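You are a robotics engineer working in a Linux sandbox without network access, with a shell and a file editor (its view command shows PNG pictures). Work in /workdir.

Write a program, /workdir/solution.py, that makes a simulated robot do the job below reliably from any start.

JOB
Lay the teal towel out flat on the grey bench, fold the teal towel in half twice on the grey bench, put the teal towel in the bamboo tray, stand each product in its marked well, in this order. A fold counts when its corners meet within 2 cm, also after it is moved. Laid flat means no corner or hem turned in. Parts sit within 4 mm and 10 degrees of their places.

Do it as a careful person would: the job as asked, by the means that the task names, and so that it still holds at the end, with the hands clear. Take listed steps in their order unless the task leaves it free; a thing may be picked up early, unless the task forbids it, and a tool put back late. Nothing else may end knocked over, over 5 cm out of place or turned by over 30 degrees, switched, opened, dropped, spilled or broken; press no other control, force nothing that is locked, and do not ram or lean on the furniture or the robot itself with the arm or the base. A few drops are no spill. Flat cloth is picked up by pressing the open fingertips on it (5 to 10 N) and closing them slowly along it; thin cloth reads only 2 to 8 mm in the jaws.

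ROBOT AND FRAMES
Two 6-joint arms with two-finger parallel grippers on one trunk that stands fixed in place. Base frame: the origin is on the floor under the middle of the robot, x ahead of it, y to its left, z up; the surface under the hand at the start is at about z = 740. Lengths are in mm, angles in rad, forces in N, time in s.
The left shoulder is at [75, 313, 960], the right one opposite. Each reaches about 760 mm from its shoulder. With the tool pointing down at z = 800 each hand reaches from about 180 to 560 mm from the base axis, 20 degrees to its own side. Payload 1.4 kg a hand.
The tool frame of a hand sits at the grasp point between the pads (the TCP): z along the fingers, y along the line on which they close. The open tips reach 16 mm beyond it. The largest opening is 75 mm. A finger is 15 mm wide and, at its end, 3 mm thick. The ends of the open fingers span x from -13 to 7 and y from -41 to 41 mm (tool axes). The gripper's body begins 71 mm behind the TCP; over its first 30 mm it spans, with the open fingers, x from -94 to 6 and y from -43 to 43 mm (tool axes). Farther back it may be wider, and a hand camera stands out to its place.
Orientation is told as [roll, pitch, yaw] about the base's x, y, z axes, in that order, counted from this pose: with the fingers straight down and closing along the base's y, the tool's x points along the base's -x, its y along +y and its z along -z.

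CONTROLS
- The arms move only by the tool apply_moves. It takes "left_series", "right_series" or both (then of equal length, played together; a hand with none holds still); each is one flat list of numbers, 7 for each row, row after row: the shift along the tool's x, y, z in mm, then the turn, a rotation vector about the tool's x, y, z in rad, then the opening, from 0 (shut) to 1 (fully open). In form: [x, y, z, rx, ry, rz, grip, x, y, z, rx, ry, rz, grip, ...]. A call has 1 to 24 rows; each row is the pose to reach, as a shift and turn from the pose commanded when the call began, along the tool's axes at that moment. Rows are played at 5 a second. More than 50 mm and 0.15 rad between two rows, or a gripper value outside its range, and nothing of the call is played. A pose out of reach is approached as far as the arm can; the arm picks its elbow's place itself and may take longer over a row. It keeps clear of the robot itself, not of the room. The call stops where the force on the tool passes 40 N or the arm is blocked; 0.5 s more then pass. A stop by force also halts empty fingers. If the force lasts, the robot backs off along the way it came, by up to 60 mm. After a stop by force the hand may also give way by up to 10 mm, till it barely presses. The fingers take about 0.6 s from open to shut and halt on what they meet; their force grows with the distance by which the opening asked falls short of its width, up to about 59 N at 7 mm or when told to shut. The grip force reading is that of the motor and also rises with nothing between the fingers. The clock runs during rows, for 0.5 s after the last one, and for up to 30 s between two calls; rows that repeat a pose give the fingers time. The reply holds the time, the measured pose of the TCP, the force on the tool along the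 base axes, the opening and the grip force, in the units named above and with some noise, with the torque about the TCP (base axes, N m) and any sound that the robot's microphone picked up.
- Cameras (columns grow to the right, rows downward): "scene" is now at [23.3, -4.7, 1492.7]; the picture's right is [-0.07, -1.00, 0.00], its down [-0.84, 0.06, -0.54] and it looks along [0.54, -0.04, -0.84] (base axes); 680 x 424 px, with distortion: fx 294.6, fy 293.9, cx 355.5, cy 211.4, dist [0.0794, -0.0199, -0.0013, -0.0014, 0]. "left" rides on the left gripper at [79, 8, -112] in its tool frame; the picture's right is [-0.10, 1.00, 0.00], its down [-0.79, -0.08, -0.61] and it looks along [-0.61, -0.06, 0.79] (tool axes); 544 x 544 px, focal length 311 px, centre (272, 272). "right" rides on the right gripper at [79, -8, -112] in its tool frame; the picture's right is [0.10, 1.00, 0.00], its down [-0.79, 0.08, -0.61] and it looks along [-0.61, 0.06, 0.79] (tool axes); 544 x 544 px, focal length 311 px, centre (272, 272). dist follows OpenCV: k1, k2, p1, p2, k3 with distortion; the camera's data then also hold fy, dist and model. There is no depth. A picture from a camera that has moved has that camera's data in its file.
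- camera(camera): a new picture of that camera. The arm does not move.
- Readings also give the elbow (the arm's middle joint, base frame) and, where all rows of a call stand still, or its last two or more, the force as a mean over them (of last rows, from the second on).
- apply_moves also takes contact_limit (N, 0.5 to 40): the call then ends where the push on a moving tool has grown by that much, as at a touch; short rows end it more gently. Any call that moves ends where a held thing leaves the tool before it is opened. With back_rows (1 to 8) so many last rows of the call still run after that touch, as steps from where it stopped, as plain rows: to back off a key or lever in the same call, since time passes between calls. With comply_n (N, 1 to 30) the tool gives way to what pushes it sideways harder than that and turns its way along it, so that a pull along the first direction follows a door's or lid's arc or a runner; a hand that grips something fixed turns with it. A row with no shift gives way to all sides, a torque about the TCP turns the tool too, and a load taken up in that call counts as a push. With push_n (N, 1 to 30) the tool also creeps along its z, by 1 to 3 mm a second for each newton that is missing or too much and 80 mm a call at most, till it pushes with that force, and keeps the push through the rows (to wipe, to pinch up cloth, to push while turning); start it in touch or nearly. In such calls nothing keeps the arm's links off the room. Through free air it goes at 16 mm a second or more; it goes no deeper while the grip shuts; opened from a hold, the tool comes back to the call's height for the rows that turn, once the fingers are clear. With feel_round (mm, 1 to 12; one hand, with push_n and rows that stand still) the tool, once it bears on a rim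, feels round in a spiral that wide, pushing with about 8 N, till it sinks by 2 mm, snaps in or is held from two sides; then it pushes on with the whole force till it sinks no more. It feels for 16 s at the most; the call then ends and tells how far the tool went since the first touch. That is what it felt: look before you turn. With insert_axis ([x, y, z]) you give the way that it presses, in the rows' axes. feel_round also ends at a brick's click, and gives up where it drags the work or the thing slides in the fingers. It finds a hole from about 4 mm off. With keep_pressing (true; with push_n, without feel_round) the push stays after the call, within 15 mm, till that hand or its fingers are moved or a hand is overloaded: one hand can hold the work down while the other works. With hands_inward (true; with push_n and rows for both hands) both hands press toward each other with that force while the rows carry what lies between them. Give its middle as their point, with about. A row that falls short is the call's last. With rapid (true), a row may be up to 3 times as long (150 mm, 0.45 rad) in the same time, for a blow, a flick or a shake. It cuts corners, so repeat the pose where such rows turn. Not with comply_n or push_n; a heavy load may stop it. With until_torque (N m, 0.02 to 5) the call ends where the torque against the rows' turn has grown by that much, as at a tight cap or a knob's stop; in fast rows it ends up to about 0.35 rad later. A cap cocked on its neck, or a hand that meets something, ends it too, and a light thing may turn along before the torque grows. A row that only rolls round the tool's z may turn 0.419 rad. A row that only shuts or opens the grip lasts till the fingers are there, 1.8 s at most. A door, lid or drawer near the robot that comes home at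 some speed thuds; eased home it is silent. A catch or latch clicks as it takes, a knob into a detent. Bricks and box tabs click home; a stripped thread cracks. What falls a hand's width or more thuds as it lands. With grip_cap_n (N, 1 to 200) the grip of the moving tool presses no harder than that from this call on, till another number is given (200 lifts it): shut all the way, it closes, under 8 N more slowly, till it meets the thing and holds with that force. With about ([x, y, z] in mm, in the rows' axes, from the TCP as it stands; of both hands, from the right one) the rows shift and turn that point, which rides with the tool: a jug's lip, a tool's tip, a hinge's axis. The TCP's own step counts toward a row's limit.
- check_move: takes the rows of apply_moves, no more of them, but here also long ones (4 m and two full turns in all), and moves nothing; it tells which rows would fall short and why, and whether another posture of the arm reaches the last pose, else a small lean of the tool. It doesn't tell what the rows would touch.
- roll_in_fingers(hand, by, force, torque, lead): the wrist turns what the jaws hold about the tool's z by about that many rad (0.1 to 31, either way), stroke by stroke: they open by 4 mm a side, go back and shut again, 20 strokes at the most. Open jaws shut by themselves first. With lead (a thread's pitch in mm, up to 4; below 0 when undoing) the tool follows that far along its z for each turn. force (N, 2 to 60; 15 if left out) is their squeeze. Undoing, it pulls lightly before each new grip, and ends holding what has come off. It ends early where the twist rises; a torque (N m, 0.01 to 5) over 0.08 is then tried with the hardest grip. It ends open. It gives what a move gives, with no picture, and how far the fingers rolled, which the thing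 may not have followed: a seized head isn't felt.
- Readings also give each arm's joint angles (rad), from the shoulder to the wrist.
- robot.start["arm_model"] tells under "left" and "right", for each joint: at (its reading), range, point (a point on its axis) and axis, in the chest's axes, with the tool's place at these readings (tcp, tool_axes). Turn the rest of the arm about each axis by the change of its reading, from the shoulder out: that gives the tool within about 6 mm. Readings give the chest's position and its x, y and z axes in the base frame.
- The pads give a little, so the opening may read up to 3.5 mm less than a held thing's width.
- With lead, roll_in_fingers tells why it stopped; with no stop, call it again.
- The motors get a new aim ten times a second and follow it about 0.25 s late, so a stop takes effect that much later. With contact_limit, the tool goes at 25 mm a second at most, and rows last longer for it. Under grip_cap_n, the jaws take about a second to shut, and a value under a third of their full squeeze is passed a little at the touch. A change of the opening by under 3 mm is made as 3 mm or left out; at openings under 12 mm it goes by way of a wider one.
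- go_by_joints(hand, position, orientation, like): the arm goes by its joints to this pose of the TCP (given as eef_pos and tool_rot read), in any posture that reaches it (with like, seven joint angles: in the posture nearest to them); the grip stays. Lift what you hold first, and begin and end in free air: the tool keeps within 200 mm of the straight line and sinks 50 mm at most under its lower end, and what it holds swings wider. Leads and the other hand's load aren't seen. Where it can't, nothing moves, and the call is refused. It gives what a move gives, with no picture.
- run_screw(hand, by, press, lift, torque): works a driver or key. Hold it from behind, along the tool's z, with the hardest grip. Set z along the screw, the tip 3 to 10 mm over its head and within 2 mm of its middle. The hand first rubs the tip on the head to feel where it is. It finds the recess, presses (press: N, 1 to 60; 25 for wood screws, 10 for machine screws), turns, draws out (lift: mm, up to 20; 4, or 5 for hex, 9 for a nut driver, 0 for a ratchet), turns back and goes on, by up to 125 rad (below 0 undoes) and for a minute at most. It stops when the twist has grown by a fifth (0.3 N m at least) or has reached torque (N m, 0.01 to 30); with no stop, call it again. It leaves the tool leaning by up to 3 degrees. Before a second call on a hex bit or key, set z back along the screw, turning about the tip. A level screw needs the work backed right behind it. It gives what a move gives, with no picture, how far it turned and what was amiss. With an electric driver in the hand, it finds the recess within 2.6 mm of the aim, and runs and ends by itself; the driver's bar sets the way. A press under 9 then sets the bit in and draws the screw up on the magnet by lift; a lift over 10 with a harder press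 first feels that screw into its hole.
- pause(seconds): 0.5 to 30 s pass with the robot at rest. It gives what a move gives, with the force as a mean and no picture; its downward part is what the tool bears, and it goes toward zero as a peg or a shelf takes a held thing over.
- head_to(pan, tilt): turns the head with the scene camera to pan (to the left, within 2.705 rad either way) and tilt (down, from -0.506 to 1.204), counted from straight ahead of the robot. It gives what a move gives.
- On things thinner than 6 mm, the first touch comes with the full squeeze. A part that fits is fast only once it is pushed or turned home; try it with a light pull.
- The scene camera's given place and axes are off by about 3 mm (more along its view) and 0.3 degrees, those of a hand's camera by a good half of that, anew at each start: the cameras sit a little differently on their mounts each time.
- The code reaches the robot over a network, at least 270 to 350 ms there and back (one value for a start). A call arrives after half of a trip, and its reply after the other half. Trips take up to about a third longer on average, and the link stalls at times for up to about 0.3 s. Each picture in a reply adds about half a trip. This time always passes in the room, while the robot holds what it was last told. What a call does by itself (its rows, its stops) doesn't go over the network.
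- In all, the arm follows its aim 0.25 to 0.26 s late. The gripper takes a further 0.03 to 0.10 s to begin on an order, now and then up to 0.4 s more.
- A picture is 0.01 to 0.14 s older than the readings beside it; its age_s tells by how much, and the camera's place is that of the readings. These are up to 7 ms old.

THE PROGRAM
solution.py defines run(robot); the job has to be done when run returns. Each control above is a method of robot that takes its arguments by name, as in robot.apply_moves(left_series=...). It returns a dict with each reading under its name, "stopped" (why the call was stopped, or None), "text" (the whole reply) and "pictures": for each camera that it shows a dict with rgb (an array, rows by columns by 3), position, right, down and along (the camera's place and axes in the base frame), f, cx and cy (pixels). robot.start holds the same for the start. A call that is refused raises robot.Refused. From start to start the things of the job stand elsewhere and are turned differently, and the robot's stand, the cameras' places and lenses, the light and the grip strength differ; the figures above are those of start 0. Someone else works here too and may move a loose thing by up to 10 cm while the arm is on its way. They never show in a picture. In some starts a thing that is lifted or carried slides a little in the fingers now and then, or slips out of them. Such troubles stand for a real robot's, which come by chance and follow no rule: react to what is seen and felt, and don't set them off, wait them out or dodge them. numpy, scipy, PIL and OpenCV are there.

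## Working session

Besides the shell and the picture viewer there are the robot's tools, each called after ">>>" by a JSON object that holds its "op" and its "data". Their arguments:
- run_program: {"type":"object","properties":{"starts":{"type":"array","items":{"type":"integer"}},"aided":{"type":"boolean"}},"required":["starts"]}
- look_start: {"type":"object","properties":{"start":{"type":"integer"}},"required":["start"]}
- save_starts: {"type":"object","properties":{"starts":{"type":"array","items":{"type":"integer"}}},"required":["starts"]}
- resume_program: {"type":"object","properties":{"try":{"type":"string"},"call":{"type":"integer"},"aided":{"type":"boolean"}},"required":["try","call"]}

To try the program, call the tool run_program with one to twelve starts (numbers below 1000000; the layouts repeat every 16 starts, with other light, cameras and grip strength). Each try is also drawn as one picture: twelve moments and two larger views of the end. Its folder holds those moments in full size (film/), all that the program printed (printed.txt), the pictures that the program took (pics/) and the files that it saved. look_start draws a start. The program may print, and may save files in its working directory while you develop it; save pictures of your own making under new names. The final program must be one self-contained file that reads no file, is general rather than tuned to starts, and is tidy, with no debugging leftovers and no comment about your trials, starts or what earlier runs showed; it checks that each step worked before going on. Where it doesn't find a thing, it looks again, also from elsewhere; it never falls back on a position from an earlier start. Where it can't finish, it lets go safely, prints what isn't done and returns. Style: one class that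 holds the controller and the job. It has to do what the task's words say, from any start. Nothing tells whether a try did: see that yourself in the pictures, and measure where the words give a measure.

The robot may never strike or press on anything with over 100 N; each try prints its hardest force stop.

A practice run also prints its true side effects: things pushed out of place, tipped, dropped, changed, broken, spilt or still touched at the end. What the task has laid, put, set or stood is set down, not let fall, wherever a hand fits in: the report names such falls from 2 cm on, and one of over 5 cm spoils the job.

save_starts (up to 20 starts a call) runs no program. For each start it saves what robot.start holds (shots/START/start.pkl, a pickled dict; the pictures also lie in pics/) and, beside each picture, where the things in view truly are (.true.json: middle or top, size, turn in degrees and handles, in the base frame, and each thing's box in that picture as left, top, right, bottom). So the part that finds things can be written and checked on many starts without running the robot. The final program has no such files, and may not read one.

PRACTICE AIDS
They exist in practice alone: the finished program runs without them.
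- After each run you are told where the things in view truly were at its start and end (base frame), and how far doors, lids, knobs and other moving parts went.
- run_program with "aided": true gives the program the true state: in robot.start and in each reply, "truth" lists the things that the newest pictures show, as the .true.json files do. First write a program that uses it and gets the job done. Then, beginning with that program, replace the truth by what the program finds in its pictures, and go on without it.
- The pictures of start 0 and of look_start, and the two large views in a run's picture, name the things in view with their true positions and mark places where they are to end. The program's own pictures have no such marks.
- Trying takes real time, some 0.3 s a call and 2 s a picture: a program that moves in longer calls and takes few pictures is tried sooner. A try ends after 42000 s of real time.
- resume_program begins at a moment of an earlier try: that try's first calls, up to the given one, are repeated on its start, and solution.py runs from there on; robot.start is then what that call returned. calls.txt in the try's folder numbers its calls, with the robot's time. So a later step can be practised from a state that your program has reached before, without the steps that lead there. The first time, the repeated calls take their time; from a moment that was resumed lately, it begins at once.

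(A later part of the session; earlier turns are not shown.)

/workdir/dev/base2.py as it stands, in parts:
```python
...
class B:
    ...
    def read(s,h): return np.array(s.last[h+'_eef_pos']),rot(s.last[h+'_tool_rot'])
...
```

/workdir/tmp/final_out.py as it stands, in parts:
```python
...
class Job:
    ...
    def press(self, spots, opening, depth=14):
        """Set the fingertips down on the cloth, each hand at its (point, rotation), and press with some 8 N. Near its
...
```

```bash
cd /workdir && grep -n "AGAIN" runs/107_start261/out.txt | head; awk 'NR>=1' runs/107_start261/out.txt | sed -n '/FLAT 0.98/,/AGAIN/p' | cut -c1-260 | head -80
```

```text
FLAT 0.987 [308. 304. 309. 310.] [[224.0, -201.0], [211.0, 109.0]]
50 138.6 carry/travel/take_edge l tips [501.6 117.  806.1] err [0.5 2.1 1.6] [-0.1 -0.1  0.2] F [-8.4, 3.1, -0.6] gap 75.0
50 138.6 carry/travel/take_edge r tips [ 510.2 -157.3  809.1] err [-0.1 -0.   4.6] [ 0.1 -0.3 -0.1] F [4.5, 2.3, 1.0] gap 75.0
51 cam right look/take_edge/fold [[219, -201, 746], [532, -173, 743], [515, 137, 752], [208, 113, 743]] 763.0 1.0
52 cam left look/take_edge/fold [[219, -201, 746], [532, -173, 743], [515, 137, 752], [208, 113, 743]] 763.0 1.0
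53 140.9 set_opening/let_go/fold l tips [501.8 116.5 806.5] err [0.6 1.6 2. ] [-0.1 -0.2  0.2] F [-2.4, 1.1, -0.1] gap 45.0
53 140.9 set_opening/let_go/fold r tips [ 509.5 -157.2  807.7] err [-0.8  0.1  3.2] [-0.  -0.1 -0.1] F [-0.1, -0.2, -0.1] gap 45.0
54 142.4 carry/rise/let_go l tips [501.3 117.6 862.2] err [-0.5  1.1 -4.4] [0.1 0.1 0.2] F [1.2, -1.1, -1.0] gap 45.0
54 142.4 carry/rise/let_go r tips [ 509.  -156.9  865.6] err [-0.3  0.3 -2. ] [0.  0.5 0. ] F [0.3, -0.3, -1.6] gap 45.0
55 147.1 carry/travel/park l tips [260.2 469.9 942. ] err [ 0.2 -0.1 -2. ] [-0.  -0.1  0.1] F [0.5, -1.4, -0.9] gap 45.0
55 147.1 carry/travel/park r tips [ 261.1 -470.3  943.4] err [ 1.2 -0.3 -0.6] [-0.1  0.2  0.2] F [-0.7, -0.2, -1.6] gap 45.0
56 cam scene look/overlook/fold_twice [[219, -201, 746], [532, -173, 743], [515, 137, 752], [208, 113, 743]] 763.0 1.0
TW 2 [[223.0, -200.0, 748.0], [528.0, -171.0, 748.0], [516.0, 132.0, 748.0], [210.0, 108.0, 748.0]] [306. 303. 307. 309.] 0.976 [[219.0, -201.0, 746.0], [532.0, -173.0, 743.0], [515.0, 137.0, 752.0], [208.0, 113.0, 743.0]]
==== MARK tw56 56 147.1 284
57 cam scene look/overlook/tidy [[219, -201, 746], [532, -173, 743], [515, 137, 752], [208, 113, 743]] 763.0 1.0
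TW 4 [[222.0, -199.0, 752.0], [525.0, -170.0, 752.0], [513.0, 132.0, 752.0], [209.0, 108.0, 752.0]] [305. 301. 305. 307.] 0.966 [[219.0, -201.0, 746.0], [532.0, -173.0, 743.0], [515.0, 137.0, 752.0], [208.0, 113.0, 743.0]]
==== MARK tw57 57 147.1 285
==== MARK again57 57 147.1 285
58 cam scene look/overlook/survey [[219, -201, 746], [532, -173, 743], [515, 137, 752], [208, 113, 743]] 763.0 1.0
59 cam scene look/overlook/lay_flat [[219, -201, 746], [532, -173, 743], [515, 137, 752], [208, 113, 743]] 763.0 1.0
FLAT 0.986 [308. 304. 309. 310.] [[224.0, -201.0], [211.0, 108.0]]
60 155.2 carry/travel/take_edge l tips [499.6 116.7 804. ] err [-1.4  1.6 -0.5] [ 0.1 -0.3  0.2] F [-0.3, 0.1, 0.4] gap 75.0
60 155.2 carry/travel/take_edge r tips [ 508.  -157.9  805.6] err [-2.  -0.8  1.1] [-0.1  0.1 -0.2] F [-12.2, -5.1, -0.9] gap 75.0
61 cam right look/take_edge/fold [[219, -201, 746], [532, -173, 743], [515, 137, 752], [208, 113, 743]] 763.0 1.0
62 cam left look/take_edge/fold [[219, -201, 746], [532, -173, 743], [515, 137, 752], [208, 113, 743]] 763.0 1.0
63 157.5 set_opening/let_go/fold l tips [500.1 116.3 803.9] err [-0.9  1.2 -0.6] [ 0.1 -0.3  0.2] F [-2.4, 1.1, 0.0] gap 45.0
63 157.5 set_opening/let_go/fold r tips [ 507.7 -158.2  803.2] err [-2.3 -1.  -1.3] [-0.2  0.1 -0.1] F [0.9, 0.5, -0.3] gap 45.0
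64 158.9 carry/rise/let_go l tips [501.6 116.6 859.2] err [ 1.5  0.3 -4.7] [ 0.1 -0.   0. ] F [10.9, -5.6, -0.2] gap 45.0
64 158.9 carry/rise/let_go r tips [ 505.9 -159.3  860.5] err [-1.7 -1.1 -2.8] [ 0.   0.5 -0. ] F [5.8, 2.5, 0.1] gap 45.0
65 163.6 carry/travel/park l tips [258.9 472.3 943.4] err [-1.1  2.4 -0.6] [-0.1 -0.2  0.1] F [-0.2, -1.3, -1.1] gap 45.0
65 163.6 carry/travel/park r tips [ 260.9 -470.8  941. ] err [ 1.  -0.8 -3. ] [0.  0.1 0.4] F [1.0, -0.5, -1.3] gap 45.0
66 cam scene look/overlook/fold_twice [[219, -201, 746], [532, -173, 743], [515, 137, 752], [208, 113, 743]] 763.0 1.0
TW 2 [[223.0, -200.0, 748.0], [528.0, -171.0, 748.0], [516.0, 132.0, 748.0], [210.0, 108.0, 748.0]] [306. 303. 307. 308.] 0.976 [[219.0, -201.0, 746.0], [532.0, -173.0, 743.0], [515.0, 137.0, 752.0], [208.0, 113.0, 743.0]]
==== MARK tw66 66 163.6 297
67 cam scene look/overlook/tidy [[219, -201, 746], [532, -173, 743], [515, 137, 752], [208, 113, 743]] 763.0 1.0
TW 4 [[221.0, -198.0, 752.0], [525.0, -170.0, 752.0], [513.0, 131.0, 752.0], [209.0, 107.0, 752.0]] [305. 301. 305. 306.] 0.965 [[219.0, -201.0, 746.0], [532.0, -173.0, 743.0], [515.0, 137.0, 752.0], [208.0, 113.0, 743.0]]
==== MARK tw67 67 163.6 298
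==== MARK again67 67 163.6 298
68 cam scene look/overlook/survey [[219, -201, 746], [532, -173, 743], [515, 137, 752], [208, 113, 743]] 763.0 1.0
69 cam scene look/overlook/lay_flat [[219, -201, 746], [532, -173, 743], [515, 137, 752], [208, 113, 743]] 763.0 1.0
FLAT 0.986 [309. 303. 309. 310.] [[224.0, -201.0], [211.0, 109.0]]
70 171.5 carry/travel/take_edge l tips [499.5 115.5 806.2] err [-1.6  0.5  1.7] [0.3 0.  0.2] F [-1.0, 0.1, 0.0] gap 75.0
70 171.5 carry/travel/take_edge r tips [ 509.1 -158.8  804.5] err [-1.6 -2.4 -0. ] [-0.1  0.2  0. ] F [-13.3, -5.0, -0.7] gap 75.0
71 cam right look/take_edge/fold [[219, -201, 746], [532, -173, 743], [515, 137, 752], [208, 113, 743]] 763.0 1.0
72 cam left look/take_edge/fold [[219, -201, 746], [532, -173, 743], [515, 137, 752], [208, 113, 743]] 763.0 1.0
73 174.1 press/pinch/take_edge l tips [497.8 113.5 761. ] err [1.4 0.9 2.5] [-0.2 -0.5  0.2] F [-7.2, 3.4, 0.7] gap 41.9
73 174.1 press/pinch/take_edge r tips [ 515.2 -154.1  762.2] err [1.1 0.2 3.7] [-0.1 -0.3  0.1] F [1.4, 0.7, 0.7] gap 41.9
74 175.9 press/pinch/take_edge l tips [497.6 113.  751.3] err [ 2.8  1.1 20.8] [-0.1 -0.4  0.2] F [-4.4, 2.8, 8.5] gap 41.9
74 175.9 press/pinch/take_edge r tips [ 515.  -154.2  742.7] err [ 2.1  0.3 12.2] [-0.  -0.4  0. ] F [2.4, 1.5, 5.6] gap 41.9
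75 179.6 pinch/take_edge/fold l tips [495.1 110.1 756.1] err [17.3 -0.3 26.3] [ 0.1 -3.8 -0.3] F [2.3, -0.8, 9.1] gap 3.1
75 179.6 pinch/take_edge/fold r tips [ 508.3 -154.6  741.7] err [12.7  1.5 11.8] [-0.  -2.8  0.6] F [4.6, 1.4, 4.8] gap 4.0
76 181.0 carry/rise/take_edge l tips [498.3 109.1 786.4] err [ 3.  -1.   2.3] [ 0.2 -0.9  0.3] F [-5.9, 2.0, -0.6] gap 3.1
76 181.0 carry/rise/take_edge r tips [ 509.4 -155.2  771.3] err [ 0.9 -0.5  1.6] [-0.4 -0.7  0.4] F [-7.3, -2.2, 0.5] gap 4.0
77 186.7 carry/drape/fold l tips [410.   85.5 832.8] err [ 3.2  0.2 -2.2] [ 0.2 -0.1 -0.1] F [7.3, -6.2, 0.1] gap 3.1
77 186.7 carry/drape/fold r tips [ 401.3 -184.5  832.4] err [-1.7 -0.7 -2.6] [-0.3  0.9  0.7] F [6.9, 3.1, -0.4] gap 4.0
78 188.3 carry/drape/fold l tips [382.   83.4 814.7] err [ 1.4  0.4 -2.3] [ 0.2 -0.  -0.2] F [2.1, -0.6, -0.5] gap 3.1
78 188.3 carry/drape/fold r tips [ 375.6 -187.   815.5] err [-1.3 -1.  -1.5] [-0.2  0.7  0.7] F [7.0, 3.2, -1.3] gap 4.0
79 cam left look/fold/fold_twice [[289, -203, 747], [377, -208, 814], [385, 108, 796], [303, 108, 743]] 833.0 0.51
80 cam right look/fold/fold_twice [[289, -203, 747], [377, -208, 814], [385, 108, 796], [303, 108, 743]] 833.0 0.51
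W left [298.  106.6 744. ] None [ 84. -23.  71.] [19. -0.]
W right [ 291.2 -200.2  744. ] None [84. 13. 72.] [16.  0.]
81 191.4 carry/drape/fold l tips [366.9  84.5 783.9] err [-2.9 -0.1 -3. ] [-0.1  1.3 -0.4] F [-1.7, 1.1, -0.9] gap 3.1
81 191.4 carry/drape/fold r tips [ 344.9 -182.9  782.8] err [-1.8  0.5 -4.1] [0.3 1.3 0.3] F [0.2, -0.9, 0.4] gap 4.0
82 cam left look/fold/fold_twice [[289, -203, 747], [347, -204, 782], [373, 109, 767], [303, 108, 743]] 800.0 0.51
83 cam right look/fold/fold_twice [[289, -203, 747], [347, -204, 782], [373, 109, 767], [303, 108, 743]] 800.0 0.51
W left [300.6 106.5 744. ] None [ 66. -22.  40.] [19. -0.]
W right [ 290.5 -200.2  744. ] None [54. 17. 39.] [16.  0.]
84 194.6 carry/drape/fold l tips [352.9  79.  761.9] err [ 4.8 -3.2  5.7] [-0.4 -0.9 -0.3] F [0.4, 0.7, 3.3] gap 3.1
84 194.6 carry/drape/fold r tips [ 321.2 -185.2  755.9] err [-0.   0.2 -0. ] [-0.2  0.4  0.5] F [1.2, 1.1, 0.4] gap 3.7
85 cam left look/fold/fold_twice [[286, -203, 748], [326, -207, 756], [362, 104, 747], [297, 107, 743]] 775.0 0.5
86 cam right look/fold/fold_twice [[286, -203, 748], [326, -207, 756], [362, 104, 747], [297, 107, 743]] 775.0 0.5
W left [294.  105.7 744. ] None [ 59. -27.  18.] [19. -0.]
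W right [ 284.6 -203.2  744. ] None [37. 18. 12.] [16.  0.]
87 197.8 fold/fold_twice/do_towel l tips [334.2  79.5 770.8] err [ 1.3  0.6 -0.1] [ 0.2 -0.2  0.2] F [-0.4, 1.0, 0.4] gap 43.7
87 197.8 fold/fold_twice/do_towel r tips [ 306.8 -183.1  768.8] err [ 1.5  2.  -1.1] [ 0.3 -0.1  0.1] F [0.8, -1.7, -0.4] gap 44.3
88 200.7 carry/fold/fold_twice l tips [316.3  79.1 837.5] err [-0.3  0.9  0.5] [-0.2 -0.3  0.2] F [-1.4, 0.6, -0.1] gap 43.7
88 200.7 carry/fold/fold_twice r tips [ 290.6 -190.5  836.4] err [ 0.  -0.8 -0.6] [-0.2 -0.5  0. ] F [-0.3, 0.3, -0.3] gap 44.3
89 205.6 carry/travel/park l tips [260.8 470.  943.5] err [ 0.7 -0.1 -0.5] [ 0.2 -0.4 -0.1] F [-1.0, -1.2, -1.2] gap 43.7
89 205.6 carry/travel/park r tips [ 260.8 -470.5  942. ] err [ 0.7 -0.5 -2. ] [-0.1 -0.3  0.4] F [-1.9, 1.4, -1.8] gap 44.3
90 cam scene look/overlook/fold_twice [[288, -204, 747], [290, -206, 765], [288, 93, 773], [277, 100, 743]] 773.0 0.5
```

```bash
cd /workdir && diff -r src_bak_106 src; cat tmp/hv.py
```

```text
diff -r src_bak_106/a_head.py src/a_head.py
43c43
< FOLDS = {1: {"right": (32, -9, -5), "left": (45, 5, -5)}, 2: {"right": (31, 1, 4), "left": (30, -15, 8)}}
---
> FOLDS = {1: {"right": (32, -9, -5), "left": (45, 5, -5)}, 2: {"right": (33, 1, 4), "left": (33, -15, 8)}}
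diff -r src_bak_106/e_cloth.py src/e_cloth.py
10c10
<         """The middle of the free strip of bench between the tray and the goods."""
---
>         """The middle of the free strip of bench between the tray and the goods, if possible clear of the caddy."""
12c12,13
<         left = min((y for _, y, _ in self.wooden(view) if y > right + 100), default=450)
---
>         left, far_left = (min((y for x, y, _ in self.wooden(view) if y > right + 100 and x < reach), default=450)
>                           for reach in (510, 565))
14c15
<         return np.clip(-60, right + margin, left - margin)
---
>         return np.clip(min(-60, far_left - 175), right + margin, left - margin)
170a172,173
>                 if not self.holds("right"):
>                     break
178,180c181,187
<         """Lay what the hands hold of the towel down in the lane."""
<         self.lay_down([{hand: (np.array([300, self.lane + 115 * SIDE[hand], 752]), self.aim(hand)[1])
<                         for hand in HANDS if self.holds(hand)}])
---
>         """Lay what the hands hold of the towel down in the lane. The left hand alone keeps it clear of the goods."""
>         way = [{hand: np.array([300, self.lane + 115 * SIDE[hand], 752]) for hand in HANDS if self.holds(hand)}]
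>         if list(way[0]) == ["left"]:
>             self.let_go(["right"])
>             x, _, z = self.tips("left")
>             way = [{"left": np.array([min(x, 480), self.lane, z])}, {"left": np.array([300, self.lane, 752])}]
>         self.lay_down([{hand: (tips, self.aim(hand)[1]) for hand, tips in spots.items()} for spots in way])
226c233
<         if self.holds("right") and not self.holds("left"):
---
>         if not all(map(self.holds, HANDS)):
488c495
<         They are kept off its floor, or they would drag it along."""
---
>         They feel for its floor and keep just above it: on it they would drag the tray, higher they roll the crease."""
494,496c501,505
<         for stop in np.linspace(y, to, 5):
<             way = placed(tray, (x, stop, TRAY_FLOOR + 8)) - self.tips("right")
<             self.shift(["right"], way if stop == y else at_height(way, max(way[2], 0)), step=6)
---
>         self.shift(["right"], placed(tray, (x, y, TRAY_FLOOR - 6)) - self.tips("right"), step=6)
>         z = np.clip(self.tips("right")[2], TRAY_FLOOR - 3, TRAY_FLOOR + 3) + 5
>         self.shift(["right"], (z + 2.5 + TIP - self.aim("right")[0][2]) * UP)
>         for stop in np.linspace(y, to, 6)[1:]:
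>             self.shift(["right"], (placed(tray, (x, stop, z)) - self.tips("right")) * (1, 1, 0.7), step=6)
498c507
<         self.move({"right": [self.aim("right", back + lift * UP) for lift in (2, 60)]}, step=8)
---
>         self.move({"right": [self.aim("right", back + lift * UP) for lift in (5, 60)]}, step=8)
diff -r src_bak_106/h_job.py src/h_job.py
88,89c88,89
<         home, to = self.tray_frame(), -29
<         for _ in range(3):
---
>         home, to, needed = self.tray_frame(), -29, np.inf
>         for _ in range(4):
96,97c96,100
<             self.robot.p('WALL', 105 - short)
<             if short < 5:
---
>             # The lowest corner is hidden if the top layer passes the rim, or if it lags and makes the stack longer.
>             lag = np.linalg.norm(stack[2] - stack[1]) - 147
>             self.robot.p('WALL', 105 - short, lag)
>             gap, before, needed = max(gap, 3 - short, 1.3 * lag), needed, max(short, lag)
>             if needed < 5.5 or short < -6 or needed > before - 1 and gap <= limit:
100,101c103
<                 to = min(to + short, -10)
<         gap = max(gap, 3 - short)  # a top layer that passes the rim hides the others
---
>                 to = min(to + needed, -10)
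"hv.py RUN:lo:hi ... raw pictures of all cameras"
exec(open('/workdir/tmp/fl.py').read().split("if __name__")[0])
ims=[]; S=int(os.environ.get('S',300))
for run in sys.argv[1:]:
    for j,v in scenes(run,os.environ.get('P',''),os.environ.get('C','scene,left,right').split(',')):
        if v['camera']=='scene': im=topview(v,490/S)
        else:
            im=show(v)
            if v['c'] is not None:
                for k,q in enumerate(project(v,v['c'])): cv2.circle(im,tuple(q.astype(int)),3,[(0,0,255),(0,255,255)][k%2],-1)
            im=cv2.resize(im[:400,72:472],(S,S),interpolation=cv2.INTER_AREA); cv2.putText(im,f"{v['run']}:{v['n']} {v['camera']}",(2,11),0,0.4,(0,0,255),1,cv2.LINE_AA)
        ims.append(im)
sheet(ims,int(os.environ.get('W',6))); print(len(ims))
```

```bash
cd /workdir && grep -n "look/take_edge\|AGAIN\|MARK again" runs/107_start266/out.txt runs/107_start267/out.txt | cut -c1-200 | head -40; S=330 W=5 python3 tmp/hv.py 107_261:49:52 107_261:61:62 107_261:71:72
```

```text
runs/107_start266/out.txt:55:37 cam left look/take_edge/redrape [[261, -194, 749], [558, -122, 743], [534, 122, 749], [247, 102, 743]] 776.0 0.78
runs/107_start266/out.txt:56:38 cam right look/take_edge/redrape [[261, -194, 749], [558, -122, 743], [534, 122, 749], [247, 102, 743]] 776.0 0.78
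runs/107_start266/out.txt:93:56 cam right look/take_edge/fold [[247, -206, 751], [550, -206, 743], [556, 109, 743], [248, 102, 743]] 751.0 0.99
runs/107_start266/out.txt:94:57 cam left look/take_edge/fold [[247, -206, 751], [550, -206, 743], [556, 109, 743], [248, 102, 743]] 751.0 0.99
runs/107_start266/out.txt:104:63 cam right look/take_edge/fold [[249, -206, 748], [562, -202, 743], [535, 101, 780], [259, 107, 743]] 781.0 0.97
runs/107_start266/out.txt:110:69 cam right look/take_edge/fold [[249, -206, 748], [560, -203, 743], [535, 101, 780], [259, 107, 743]] 781.0 0.97
runs/107_start266/out.txt:147:==== MARK again88 88 206.8 457
runs/107_start266/out.txt:153:92 cam left look/take_edge/redrape [[275, -192, 745], [493, -151, 750], [300, 66, 761], [285, 122, 743]] 773.0 0.62
runs/107_start266/out.txt:154:93 cam right look/take_edge/redrape [[275, -192, 745], [493, -151, 750], [300, 66, 761], [285, 122, 743]] 773.0 0.62
runs/107_start266/out.txt:170:101 cam left look/take_edge/redrape [[278, -188, 745], [491, -154, 751], [306, 69, 761], [297, 122, 743]] 773.0 0.6
runs/107_start266/out.txt:171:102 cam right look/take_edge/redrape [[278, -188, 745], [491, -154, 751], [306, 69, 761], [297, 122, 743]] 773.0 0.6
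runs/107_start266/out.txt:184:109 cam left look/take_edge/redrape [[297, -187, 745], [492, -154, 751], [317, 74, 757], [307, 124, 743]] 774.0 0.58
runs/107_start266/out.txt:185:110 cam right look/take_edge/redrape [[297, -187, 745], [492, -154, 751], [317, 74, 757], [307, 124, 743]] 774.0 0.58
runs/107_start266/out.txt:206:121 cam left look/take_edge/redrape [[308, -182, 745], [492, -156, 751], [333, 81, 754], [322, 127, 743]] 777.0 0.56
runs/107_start266/out.txt:207:122 cam right look/take_edge/redrape [[308, -182, 745], [492, -156, 751], [333, 81, 754], [322, 127, 743]] 777.0 0.56
runs/107_start266/out.txt:231:134 cam left look/take_edge/redrape [[296, -174, 744], [537, -201, 754], [453, 93, 749], [358, 138, 743]] 772.0 0.73
runs/107_start266/out.txt:232:135 cam right look/take_edge/redrape [[296, -174, 744], [537, -201, 754], [453, 93, 749], [358, 138, 743]] 772.0 0.73
runs/107_start266/out.txt:246:142 cam left look/take_edge/redrape [[315, -176, 745], [538, -201, 754], [456, 96, 749], [360, 133, 743]] 772.0 0.69
runs/107_start266/out.txt:247:143 cam right look/take_edge/redrape [[315, -176, 745], [538, -201, 754], [456, 96, 749], [360, 133, 743]] 772.0 0.69
runs/107_start266/out.txt:258:150 cam left look/take_edge/redrape [[355, -182, 768], [538, -201, 754], [457, 95, 749], [359, 125, 745]] 784.0 0.64
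runs/107_start266/out.txt:295:171 cam left look/take_edge/redrape [[228, -211, 743], [543, -173, 743], [501, 140, 746], [263, 89, 743]] 762.0 0.98
runs/107_start266/out.txt:296:172 cam right look/take_edge/redrape [[228, -211, 743], [543, -173, 743], [501, 140, 746], [263, 89, 743]] 762.0 0.98
runs/107_start266/out.txt:320:184 cam right look/take_edge/fold [[252, -213, 743], [566, -199, 743], [554, 109, 748], [250, 106, 743]] 753.0 0.99
runs/107_start266/out.txt:321:185 cam left look/take_edge/fold [[252, -213, 743], [566, -199, 743], [554, 109, 748], [250, 106, 743]] 753.0 0.99
runs/107_start266/out.txt:376:216 cam right look/take_edge/fold [[218, -32, 743], [213, -32, 758], [490, -19, 748], [499, -21, 743]] 771.0 0.5
runs/107_start266/out.txt:377:217 cam left look/take_edge/fold [[218, -32, 743], [213, -32, 758], [490, -19, 748], [499, -21, 743]] 771.0 0.5
runs/107_start266/out.txt:438:250 cam right look/take_edge/put_in_tray [[402, 21, 743], [402, 26, 750], [403, 29, 759], [404, 17, 771]] 775.0 0.27
runs/107_start267/out.txt:73:45 cam right look/take_edge/fold [[223, -193, 753], [530, -192, 743], [536, 122, 743], [221, 110, 744]] 753.0 0.98
runs/107_start267/out.txt:74:46 cam left look/take_edge/fold [[223, -193, 753], [530, -192, 743], [536, 122, 743], [221, 110, 744]] 753.0 0.98
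runs/107_start267/out.txt:84:52 cam left look/take_edge/fold [[234, -204, 747], [511, -192, 777], [540, 113, 743], [224, 114, 744]] 792.0 0.96
runs/107_start267/out.txt:121:==== MARK again71 71 161.7 305
runs/107_start267/out.txt:127:75 cam left look/take_edge/redrape [[264, -231, 747], [276, -212, 772], [395, 61, 749], [272, 82, 744]] 777.0 0.56
runs/107_start267/out.txt:128:76 cam right look/take_edge/redrape [[264, -231, 747], [276, -212, 772], [395, 61, 749], [272, 82, 744]] 777.0 0.56
runs/107_start267/out.txt:138:82 cam left look/take_edge/redrape [[297, -218, 772], [305, -198, 811], [397, 60, 749], [274, 73, 744]] 811.0 0.51
runs/107_start267/out.txt:161:96 cam left look/take_edge/redrape [[262, -205, 744], [261, -177, 766], [389, 65, 749], [247, 101, 744]] 782.0 0.54
runs/107_start267/out.txt:162:97 cam right look/take_edge/redrape [[262, -205, 744], [261, -177, 766], [389, 65, 749], [247, 101, 744]] 782.0 0.54
runs/107_start267/out.txt:186:109 cam left look/take_edge/redrape [[376, -221, 743], [433, -187, 757], [466, 110, 749], [322, 84, 744]] 762.0 0.64
runs/107_start267/out.txt:187:110 cam right look/take_edge/redrape [[376, -221, 743], [433, -187, 757], [466, 110, 749], [322, 84, 744]] 762.0 0.64
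runs/107_start267/out.txt:227:130 cam right look/take_edge/fold [[233, -208, 743], [551, -197, 743], [538, 120, 743], [221, 106, 743]] 747.0 1.0
runs/107_start267/out.txt:228:131 cam left look/take_edge/fold [[233, -208, 743], [551, -197, 743], [538, 120, 743], [221, 106, 743]] 747.0 1.0
7
```

View /workdir/tmp/a.png

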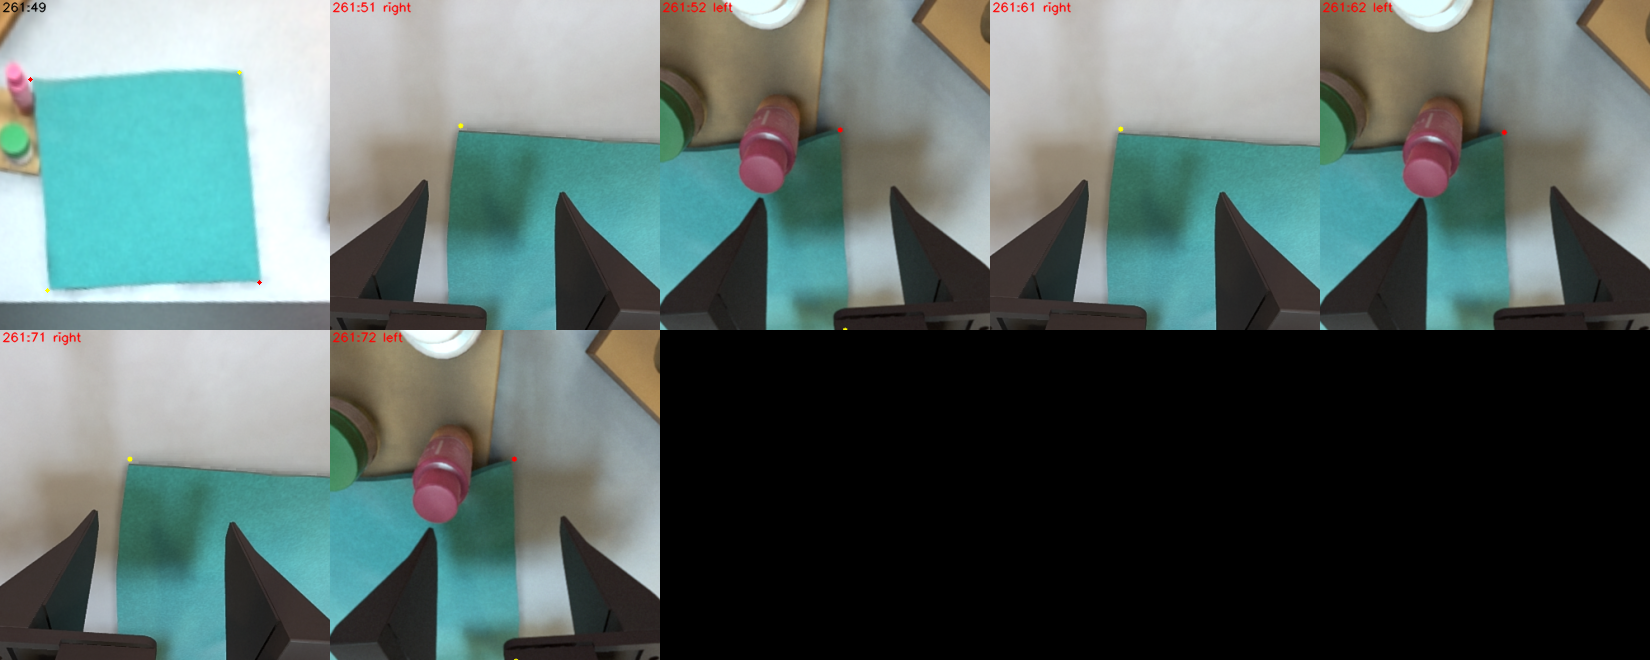

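```bash
cd /workdir && sed -n '90,147p' runs/107_start266/out.txt | cut -c1-170; echo; sed -n '70,121p' runs/107_start267/out.txt | cut -c1-170
```

```text
FLAT 0.979 [297. 306. 303. 304.] [[245.0, -205.0], [247.0, 99.0]]
55 150.8 carry/travel/take_edge l tips [533.   85.  806.3] err [ 1.6 -0.4  1.8] [ 0.2 -0.1  0.1] F [-2.0, 0.7, -0.4] gap 75.0
55 150.8 carry/travel/take_edge r tips [ 520.7 -189.4  801. ] err [-2.2 -0.7 -3.5] [-0.1  0.5  0.1] F [-8.9, -3.2, -1.0] gap 75.0
56 cam right look/take_edge/fold [[247, -206, 751], [550, -206, 743], [556, 109, 743], [248, 102, 743]] 751.0 0.99
57 cam left look/take_edge/fold [[247, -206, 751], [550, -206, 743], [556, 109, 743], [248, 102, 743]] 751.0 0.99
58 153.5 press/pinch/take_edge l tips [532.8  87.5 755.6] err [-1.2 -0.6 -2.9] [-0.   0.  -0.1] F [-8.7, 2.3, -0.3] gap 42.0
58 153.5 press/pinch/take_edge r tips [ 527.7 -188.8  756.6] err [-1.9  1.3 -1.9] [-0.   0.6  0.1] F [-1.7, -0.3, 1.7] gap 42.0
59 155.3 press/pinch/take_edge l tips [536.1  86.8 742.6] err [ 0.9 -1.9 12.1] [-0.2 -0.4 -0.1] F [-3.4, 0.4, 3.5] gap 42.0
59 155.3 press/pinch/take_edge r tips [ 531.3 -188.8  743. ] err [-0.5  2.4 12.5] [ 0.1  0.1 -0. ] F [-0.6, 0.2, 4.9] gap 42.0
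60 159.0 pinch/take_edge/fold l tips [528.2  81.4 743.9] err [10.6 -6.8 13.9] [-1.6 -1.9 -0.2] F [3.8, -1.4, 4.2] gap 4.6
60 159.0 pinch/take_edge/fold r tips [ 527.4 -187.4  742.2] err [12.7  3.8 12.4] [ 0.6 -3.2  0.5] F [-5.2, -1.2, 6.3] gap 0.0
61 160.3 carry/rise/take_edge l tips [528.   80.6 769.4] err [-0.2 -0.7 -2.5] [-0.5  0.1 -0.1] F [-9.9, 4.4, 0.5] gap 4.4
61 160.3 carry/rise/take_edge r tips [ 526.4 -188.5  767.4] err [-1.  -1.  -2.8] [-0.2  0.1  0.4] F [-5.2, -1.6, -1.1] gap 0.0
62 161.6 shift/take_edge/fold r tips [ 525.6 -187.9  794.8] err [-1.8 -0.5 -5.4] [-0.1  0.3  0.3] F [-1.5, 0.1, -1.8] gap 75.0
63 cam right look/take_edge/fold [[249, -206, 748], [562, -202, 743], [535, 101, 780], [259, 107, 743]] 781.0 0.97
64 163.8 press/pinch/take_edge r tips [ 534.6 -190.4  756.8] err [-1.9  0.3 -1.7] [-0.2  0.4 -0.1] F [12.8, 2.7, -1.1] gap 45.0
65 165.9 press/pinch/take_edge r tips [ 538.7 -188.9  744.6] err [-0.   2.2 18.1] [-0.1 -0.2 -0.1] F [-13.1, -1.6, 6.7] gap 44.8
66 169.5 pinch/take_edge/fold r tips [ 540.4 -187.7  742.9] err [20.   3.2 17.1] [ 1.1 -4.7  0.3] F [4.3, 0.5, 4.8] gap 0.0
67 170.9 carry/rise/take_edge r tips [ 537.8 -189.2  763.4] err [-2.4 -1.5 -7.5] [-0.1  0.7 -0. ] F [11.8, 2.7, -1.9] gap 0.0
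68 172.1 shift/take_edge/fold r tips [ 538.5 -187.4  792.6] err [-1.7  0.3 -8.3] [-0.1  0.7  0.2] F [-0.8, -1.1, -0.2] gap 74.9
69 cam right look/take_edge/fold [[249, -206, 748], [560, -203, 743], [535, 101, 780], [259, 107, 743]] 781.0 0.97
70 174.4 press/pinch/take_edge r tips [ 533.8 -186.5  755.7] err [-0.8  1.6 -2.7] [-0.2 -0.2  0.3] F [0.9, 0.4, -0.2] gap 47.9
71 176.4 press/pinch/take_edge r tips [ 537.4 -186.1  749.4] err [ 1.8  3.3 22.8] [ 0.6 -0.5  0. ] F [-2.3, -0.3, 7.4] gap 47.7
72 180.1 pinch/take_edge/fold r tips [ 537.2 -183.4  746.4] err [21.6  5.6 20.2] [ 2.8 -4.9  0. ] F [5.7, -1.0, 6.2] gap 1.1
73 181.6 carry/rise/take_edge r tips [ 536.6 -182.1  771.5] err [-0.6  1.1 -3. ] [1.2 0.1 0.1] F [-7.7, 0.0, -0.1] gap 0.8
74 187.3 carry/drape/fold l tips [411.2  73.6 830.1] err [-0.8  0.5 -4.9] [ 0.3  1.  -0.3] F [4.3, -2.5, 0.1] gap 4.4
74 187.3 carry/drape/fold r tips [ 396.2 -192.5  831.5] err [-0.9 -0.7 -3.6] [ 0.5  0.7 -0.2] F [3.8, -1.0, -1.3] gap 0.8
75 188.9 carry/drape/fold l tips [384.8  73.1 812.6] err [-1.2  0.2 -4.4] [ 0.2  0.7 -0.3] F [2.3, -1.0, 1.0] gap 4.4
75 188.9 carry/drape/fold r tips [ 368.8 -192.1  813.5] err [-2.  -0.2 -3.6] [ 0.6  0.8 -0. ] F [1.5, -0.7, 0.6] gap 0.8
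76 cam left look/fold/fold_twice [[274, -191, 745], [514, -161, 759], [388, 96, 821], [294, 123, 743]] 822.0 0.66
77 cam right look/fold/fold_twice [[274, -191, 745], [514, -161, 759], [388, 96, 821], [294, 123, 743]] 822.0 0.66
W left [289.8 112.9 744. ] None [ 95. -40.  69.] [23. 20.]
W right [ 271.2 -185.2  744. ] None [98. -7. 69.] [21. 35.]
78 192.3 carry/drape/fold l tips [359.   85.4 782.9] err [-0.9 -0.2 -4. ] [ 0.3  0.6 -0.1] F [1.4, -0.4, 0.1] gap 4.2
78 192.3 carry/drape/fold r tips [ 326.6 -172.6  783.7] err [-1.3  0.6 -3.3] [0.4 0.9 0.2] F [1.3, -0.8, 1.0] gap 0.8
79 cam left look/fold/fold_twice [[274, -191, 744], [493, -159, 750], [359, 109, 792], [293, 123, 743]] 792.0 0.63
80 cam right look/fold/fold_twice [[274, -191, 744], [493, -159, 750], [359, 109, 792], [293, 123, 743]] 792.0 0.63
W left [289.  109.9 744. ] None [ 70. -24.  39.] [23. 20.]
W right [ 271.5 -188.2  744. ] None [55. 16. 40.] [21. 35.]
81 195.6 carry/drape/fold l tips [336.4  80.9 756.5] err [ 2.3 -1.4  0.5] [-0.2 -0.1 -0.2] F [1.1, 0.3, 1.3] gap 4.2
81 195.6 carry/drape/fold r tips [ 301.4 -175.9  754.3] err [-2.   0.5 -1.7] [ 0.3  0.4 -0.1] F [-0.8, -0.1, 0.6] gap 0.8
82 cam left look/fold/fold_twice [[275, -192, 744], [493, -150, 750], [336, 106, 767], [286, 121, 743]] 777.0 0.61
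83 cam right look/fold/fold_twice [[275, -192, 744], [493, -150, 750], [336, 106, 767], [286, 121, 743]] 777.0 0.61
W left [278.4 111.8 744. ] None [ 58. -31.  12.] [23. 20.]
W right [ 274.1 -196.2  744. ] None [27. 20. 10.] [21. 35.]
84 198.9 fold/fold_twice/do_towel l tips [320.7  81.6 769.4] err [ 1.5 -0.7 -2.2] [-0.1  0.2 -0.3] F [1.6, -1.4, -1.7] gap 44.5
84 198.9 fold/fold_twice/do_towel r tips [ 288.  -180.3  767.1] err [ 0.4 -0.1 -2.3] [ 0.3  0.2 -0.1] F [0.5, 1.0, -1.9] gap 44.3
85 201.9 carry/fold/fold_twice l tips [297.9  82.1 834.8] err [-0.6 -0.5 -2.2] [ 0.1 -0.  -0.3] F [-3.9, 3.7, -0.4] gap 44.5
85 201.9 carry/fold/fold_twice r tips [ 279.7 -183.2  834.1] err [-1.3 -0.1 -2.9] [-0.1  0.3  0. ] F [1.6, 1.5, -0.9] gap 44.3
86 206.8 carry/travel/park l tips [261.2 469.9 942.2] err [ 1.1 -0.2 -1.8] [ 0.2 -0.4 -0.6] F [-2.1, -2.2, -1.2] gap 44.5
86 206.8 carry/travel/park r tips [ 262.6 -468.9  940.8] err [ 2.5  1.  -3.2] [ 0.1 -0.3  0.6] F [0.0, -0.4, 0.6] gap 44.3
87 cam scene look/overlook/fold_twice [[275, -192, 745], [493, -151, 750], [300, 66, 761], [285, 122, 743]] 773.0 0.62
TW 2 [[272.0, -188.0, 748.0], [524.0, -138.0, 748.0], [432.0, 110.0, 748.0], [281.0, 115.0, 748.0]] [257. 265. 151. 303.] 0.606 [[275.0, -192.0, 745.0], [493.0, -151.0, 7
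==== MARK tw87 87 206.8 456
88 cam scene look/overlook/tidy [[275, -192, 745], [493, -151, 750], [300, 66, 761], [285, 122, 743]] 773.0 0.62
TW 4 [[271.0, -188.0, 752.0], [522.0, -137.0, 752.0], [429.0, 110.0, 752.0], [279.0, 114.0, 752.0]] [256. 264. 150. 302.] 0.599 [[275.0, -192.0, 745.0], [493.0, -151.0, 7
==== MARK tw88 88 206.8 457
==== MARK again88 88 206.8 457

FLAT 0.975 [301. 310. 314. 301.] [[225.0, -196.0], [222.0, 105.0]]
44 113.1 carry/travel/take_edge l tips [513.2 100.3 804.9] err [-3.7  0.6  0.4] [-0.3  0.3  0.3] F [6.3, -1.2, 0.6] gap 74.9
44 113.1 carry/travel/take_edge r tips [ 509.  -181.   810.8] err [ 1.7 -2.9  6.4] [-0.1 -1.  -0.4] F [-5.3, -1.5, 1.2] gap 74.9
45 cam right look/take_edge/fold [[223, -193, 753], [530, -192, 743], [536, 122, 743], [221, 110, 744]] 753.0 0.98
46 cam left look/take_edge/fold [[223, -193, 753], [530, -192, 743], [536, 122, 743], [221, 110, 744]] 753.0 0.98
47 116.1 press/pinch/take_edge l tips [515.5  97.5 760.6] err [-2.3 -2.8  2.1] [-0.3 -0.   0.1] F [9.5, -2.4, -1.1] gap 41.9
47 116.1 press/pinch/take_edge r tips [ 515.8 -179.2  765.4] err [ 1.  -1.7  6.9] [-0.4 -0.3 -0.4] F [-0.7, -0.9, 0.2] gap 41.9
48 118.1 press/pinch/take_edge l tips [514.9  99.4 745.8] err [-5.  -3.8 15.3] [-0.3  0.7  0.3] F [-13.2, 4.4, 5.0] gap 41.6
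48 118.1 press/pinch/take_edge r tips [ 518.3 -176.7  741.7] err [ 4.4 -1.2 11.2] [-0.2 -1.  -0.2] F [-0.5, -0.1, 2.2] gap 42.2
49 122.3 pinch/take_edge/fold l tips [516.5  96.7 744.1] err [13.6 -5.9 14.2] [-1.6 -2.9  0. ] F [3.2, -1.3, 4.9] gap 2.0
49 122.3 pinch/take_edge/fold r tips [ 508.  -176.   743.7] err [11.7 -0.2 13.9] [ 0.3 -2.6 -0.2] F [1.0, 0.8, 2.9] gap 4.0
50 124.2 carry/rise/take_edge l tips [513.   98.  764.9] err [-3.1  1.3 -7.2] [0.  1.2 0.2] F [0.1, -0.3, -2.3] gap 0.0
50 124.2 carry/rise/take_edge r tips [ 511.  -177.9  774.9] err [ 2.7 -1.9  3.1] [-0.3 -1.  -0.2] F [-1.9, -0.6, 0.2] gap 4.0
51 126.0 shift/take_edge/fold l tips [514.8  96.5 798.9] err [-1.5 -0.  -3.3] [-0.4  0.6  0.2] F [-1.8, 0.9, 0.4] gap 74.9
52 cam left look/take_edge/fold [[234, -204, 747], [511, -192, 777], [540, 113, 743], [224, 114, 744]] 792.0 0.96
53 128.1 press/pinch/take_edge l tips [517.6  90.9 760.6] err [-1.1 -0.7  2.1] [-0.1 -0.1  0.3] F [-6.0, 1.4, 0.5] gap 44.9
54 130.2 press/pinch/take_edge l tips [515.6  89.4 749. ] err [-4.  -2.7 22.4] [-0.4  0.5  0.5] F [-3.2, 1.2, 7.3] gap 44.6
55 134.0 pinch/take_edge/fold l tips [520.5  84.6 745.3] err [19.2 -6.6 19.2] [-2.3 -4.2  0.1] F [6.4, 0.0, 5.3] gap 0.7
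56 135.5 carry/rise/take_edge l tips [521.6  82.3 774.7] err [ 1.  -2.1  1.4] [-0.7 -0.2  0.3] F [3.4, -1.0, -0.4] gap 0.7
57 141.3 carry/drape/fold l tips [397.8  81.7 826.7] err [-3.4 -0.8 -2.3] [-0.3  1.   0. ] F [2.2, -0.4, 1.4] gap 0.7
57 141.3 carry/drape/fold r tips [ 391.7 -183.4  829.9] err [ 0.9 -1.5  0.9] [ 0.2  0.6 -0.1] F [3.4, 0.7, 0.4] gap 4.0
58 142.8 carry/drape/fold l tips [381.1  81.2 815. ] err [-2.5 -0.9 -2. ] [-0.3  1.   0.1] F [1.5, -0.9, 0.1] gap 0.7
58 142.8 carry/drape/fold r tips [ 374.2 -183.3  817.6] err [ 0.9 -1.1  0.6] [ 0.2  0.6 -0.1] F [1.5, 0.9, -0.3] gap 4.0
59 cam left look/fold/fold_twice [[264, -231, 748], [373, -199, 819], [462, 73, 748], [269, 82, 744]] 834.0 0.66
60 cam right look/fold/fold_twice [[264, -231, 748], [373, -199, 819], [462, 73, 748], [269, 82, 744]] 834.0 0.66
W left [263.7  76.9 744. ] None [117.   4.  71.] [23. 20.]
W right [ 261.6 -229.4  744. ] None [113.  46.  74.] [18.  0.]
61 146.6 carry/drape/fold l tips [332.2  47.5 785.3] err [-1.9  0.  -1.7] [-0.   0.9 -0.3] F [1.1, -1.8, -1.1] gap 0.7
61 146.6 carry/drape/fold r tips [ 318.1 -216.6  786.8] err [-0.1  0.1 -0.2] [0.  0.7 0.2] F [2.8, 1.2, -0.2] gap 4.0
62 cam left look/fold/fold_twice [[264, -231, 748], [317, -232, 790], [395, 62, 749], [271, 82, 745]] 804.0 0.56
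63 cam right look/fold/fold_twice [[264, -231, 748], [317, -232, 790], [395, 62, 749], [271, 82, 745]] 804.0 0.56
W left [266.9  77.6 744. ] None [ 65. -30.  41.] [23. 20.]
W right [ 264.3 -225.5  744. ] None [54.  9. 43.] [18.  0.]
64 150.2 carry/drape/fold l tips [310.7  47.3 758.3] err [-1.7 -1.8  2.3] [-0.3  0.5 -0.1] F [0.8, 0.8, 1.4] gap 0.7
64 150.2 carry/drape/fold r tips [ 304.8 -215.5  763.8] err [ 8.2 -0.5  7.5] [-0.5 -2.5  0.1] F [-2.1, 0.6, 4.6] gap 4.0
65 cam left look/fold/fold_twice [[264, -231, 747], [304, -230, 768], [394, 62, 749], [272, 82, 745]] 781.0 0.56
66 cam right look/fold/fold_twice [[264, -231, 747], [304, -230, 768], [394, 62, 749], [272, 82, 745]] 781.0 0.56
W left [263.3  79.2 744. ] None [ 47. -32.  14.] [23. 20.]
W right [ 263.5 -226.4  744. ] None [41. 11. 20.] [18.  0.]
67 153.7 fold/fold_twice/do_towel l tips [296.1  46.4 769.2] err [-0.2 -2.3 -0.7] [-0.6  0.5 -0.2] F [0.4, -0.5, -1.5] gap 44.6
67 153.7 fold/fold_twice/do_towel r tips [ 282.8 -215.4  769.7] err [ 3.9 -0.3  2.5] [-0.  -0.7 -0.1] F [1.9, 0.3, -1.4] gap 43.9
68 156.8 carry/fold/fold_twice l tips [280.6  48.8 835.5] err [-3.2 -0.3 -1.4] [-0.   0.3  0.1] F [-0.6, -0.3, 0.5] gap 44.6
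68 156.8 carry/fold/fold_twice r tips [ 272.4 -216.   838.6] err [ 1.9 -0.9  1.5] [ 0.  -0.9 -0.6] F [1.4, 2.6, -1.6] gap 43.9
69 161.7 carry/travel/park l tips [258.2 467.8 940.5] err [-1.8 -2.1 -3.5] [-0.5  0.  -0.1] F [-1.3, -1.1, -1.6] gap 44.6
69 161.7 carry/travel/park r tips [ 261.1 -470.4  946.5] err [ 0.9 -0.2  2.5] [-0.5 -0.8  0. ] F [-1.5, 1.7, -0.8] gap 43.9
70 cam scene look/overlook/fold_twice [[264, -231, 747], [276, -212, 772], [395, 61, 749], [272, 82, 744]] 777.0 0.56
TW 2 [[262.0, -231.0, 748.0], [418.0, -223.0, 748.0], [481.0, 29.0, 748.0], [271.0, 76.0, 748.0]] [156. 260. 215. 308.] 0.556 [[264.0, -231.0, 747.0], [276.0, -212.0, 772
==== MARK tw70 70 161.7 304
71 cam scene look/overlook/tidy [[264, -231, 747], [276, -212, 772], [395, 61, 749], [272, 82, 744]] 777.0 0.56
TW 4 [[261.0, -230.0, 752.0], [416.0, -222.0, 752.0], [478.0, 30.0, 752.0], [270.0, 76.0, 752.0]] [155. 259. 213. 306.] 0.55 [[264.0, -231.0, 747.0], [276.0, -212.0, 772.
==== MARK tw71 71 161.7 305
==== MARK again71 71 161.7 305
```

```bash
cd /workdir && cat > tmp/pg.py <<'EOF'
"single-layer take_edge pinches: gap vs position"
import glob,re,sys,numpy as np
R=[]
for f in sorted(glob.glob('/workdir/runs/09[5-9]*/out.txt')+glob.glob('/workdir/runs/10*/out.txt')):
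    L=open(f).read().split('\n'); kind=None; press={}; tries={}
    for i,l in enumerate(L):
        if l.startswith('FLAT'): kind=1; tries={}
        if l.startswith('TW'): kind=2
        if 'travel/take_edge' in l: tries={}
        m=re.match(r'(\d+) \S+ (\S+) ([lr]) tips \[(.*?)\] err \[(.*?)\] \[(.*?)\] F \[(.*?)\] gap (\S+)',l)
        if not m or kind!=1: continue
        n,w,h=m[1],m[2],m[3]; tips=np.array(m[4].split(),float); err=np.array(m[5].split(),float); F=eval(m[7]); gap=float(m[8])
        if w=='press/pinch/take_edge': press[h]=[tips,F[2],err]
        if w.startswith('pinch/take_edge') and h in press: press[h]=press[h][:3]+[w.split('/')[-1],gap,tips,F[2]]
        if w=='carry/rise/take_edge' and h in press and len(press[h])>3:
            p=press.pop(h); t=tries.get(h,0); tries[h]=t+1
            R.append((f.split('/')[-2],n,h,p[3],t,p[0][0],p[0][1],p[0][2],p[1],p[4],gap,p[5][2],p[6]))
import collections
for kind in ('fold','redrape'):
    for t in range(3):
        r=[x for x in R if x[3]==kind and x[4]==t]
        print(kind,t,len(r),np.histogram([x[10] for x in r],[-1,0.3,1.3,2,2.6,3.2,6,20])[0])
r=[x for x in R if x[3]=='fold' and x[4]==0]
for lo,hi in ((0,500),(500,510),(510,520),(520,530),(530,540),(540,600)):
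    q=[x for x in r if lo<=x[5]<hi]; print(lo,len(q),sum(x[10]<2 for x in q),np.mean([x[8] for x in q]).round(1))
for x in R:
    if x[10]<2.6 and x[3]=='fold': print(x)
EOF
python3 tmp/pg.py | sed 's/np.float64//g'
```

```text
fold 0 148 [  5   3   0   1   5 133   1]
fold 1 7 [5 1 0 0 0 1 0]
fold 2 5 [3 2 0 0 0 0 0]
redrape 0 188 [ 31   7   1   3   4 126  14]
redrape 1 39 [22  2  0  1  0 12  0]
redrape 2 26 [17  3  0  1  0  3  0]
0 2 0 5.8
500 6 1 4.0
510 38 2 4.1
520 55 4 4.9
530 33 1 3.9
540 14 0 4.2
('096_start227', '70', 'l', 'fold', 0, (516.7), (51.3), (741.6), 3.9, 1.8, 0.0, (740.3), 4.2)
('096_start227', '76', 'l', 'fold', 1, (524.2), (45.0), (744.4), 5.6, 1.8, 0.0, (741.0), 3.1)
('096_start227', '82', 'l', 'fold', 2, (526.1), (38.3), (746.8), 4.7, 1.8, 0.0, (741.7), 4.2)
('104_start236', '51', 'r', 'fold', 0, (508.0), (-217.9), (741.5), 5.4, 1.1, 0.8, (739.9), 6.1)
('106_start246', '94', 'r', 'fold', 0, (528.5), (-187.6), (748.8), 4.9, 0.3, 0.3, (745.3), 4.2)
('106_start246', '100', 'r', 'fold', 1, (532.6), (-182.5), (751.6), 6.6, 0.0, 0.0, (746.3), 3.7)
('106_start246', '106', 'r', 'fold', 2, (529.2), (-180.4), (754.2), 7.3, 0.6, 0.6, (747.0), 6.7)
('106_start251', '231', 'l', 'fold', 0, (525.9), (71.5), (762.2), 10.0, 0.0, 0.0, (745.1), 3.3)
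('106_start251', '237', 'l', 'fold', 1, (520.0), (65.1), (751.1), 6.3, 0.2, 0.1, (746.4), 4.0)
('106_start251', '243', 'l', 'fold', 2, (521.3), (60.9), (756.1), 6.4, 1.9, 0.0, (746.3), 2.8)
('106_start251', '258', 'l', 'fold', 0, (528.2), (65.6), (763.0), 9.5, 0.8, 0.5, (745.3), 4.0)
('107_start266', '61', 'r', 'fold', 0, (531.3), (-188.8), (743.0), 4.9, 0.0, 0.0, (742.2), 6.3)
('107_start266', '67', 'r', 'fold', 1, (538.7), (-188.9), (744.6), 6.7, 0.0, 0.0, (742.9), 4.8)
('107_start266', '73', 'r', 'fold', 2, (537.4), (-186.1), (749.4), 7.4, 1.1, 0.8, (746.4), 6.2)
('107_start267', '50', 'l', 'fold', 0, (514.9), (99.4), (745.8), 5.0, 2.0, 0.0, (744.1), 4.9)
('107_start267', '56', 'l', 'fold', 1, (515.6), (89.4), (749.0), 7.3, 0.7, 0.7, (745.3), 5.3)
('107_start267', '135', 'l', 'fold', 0, (521.2), (95.9), (762.2), 12.6, 1.3, 0.0, (744.6), 4.6)
('107_start267', '141', 'l', 'fold', 1, (517.7), (86.6), (748.4), 6.0, 0.0, 0.0, (744.8), 5.4)
('107_start267', '147', 'l', 'fold', 2, (515.0), (85.6), (750.0), 6.8, 0.7, 0.0, (745.1), 5.2)
('107_start267', '282', 'l', 'fold', 0, (527.8), (98.7), (762.4), 10.7, 2.3, 2.3, (751.9), 6.7)
```

```bash
cd /workdir && cat runs/09[5-9]*/printed.txt runs/10*/printed.txt | grep -oE "D-?[0-9]+:[0-9]+,[0-9]+s? [0-9]+" | awk -F'[:, ]' '{a=$2; b=$3; sub("s","",b); m=(a+0<b+0)?a:b; n[m]++; s[m]=s[m]" "$4} END{for(k in n) print k, n[k], s[k]}' | sort -n | cut -c1-600
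```

```text
1 5  32 44 40 45 47
2 4  99 98 90 98
3 3  98 98 43
4 37  97 97 98 69 98 99 91 98 97 100 99 94 99 84 98 98 89 97 98 98 99 98 97 76 91 95 99 97 72 94 97 55 65 100 98 89 90
5 5  99 97 54 58 96
6 1  85
```

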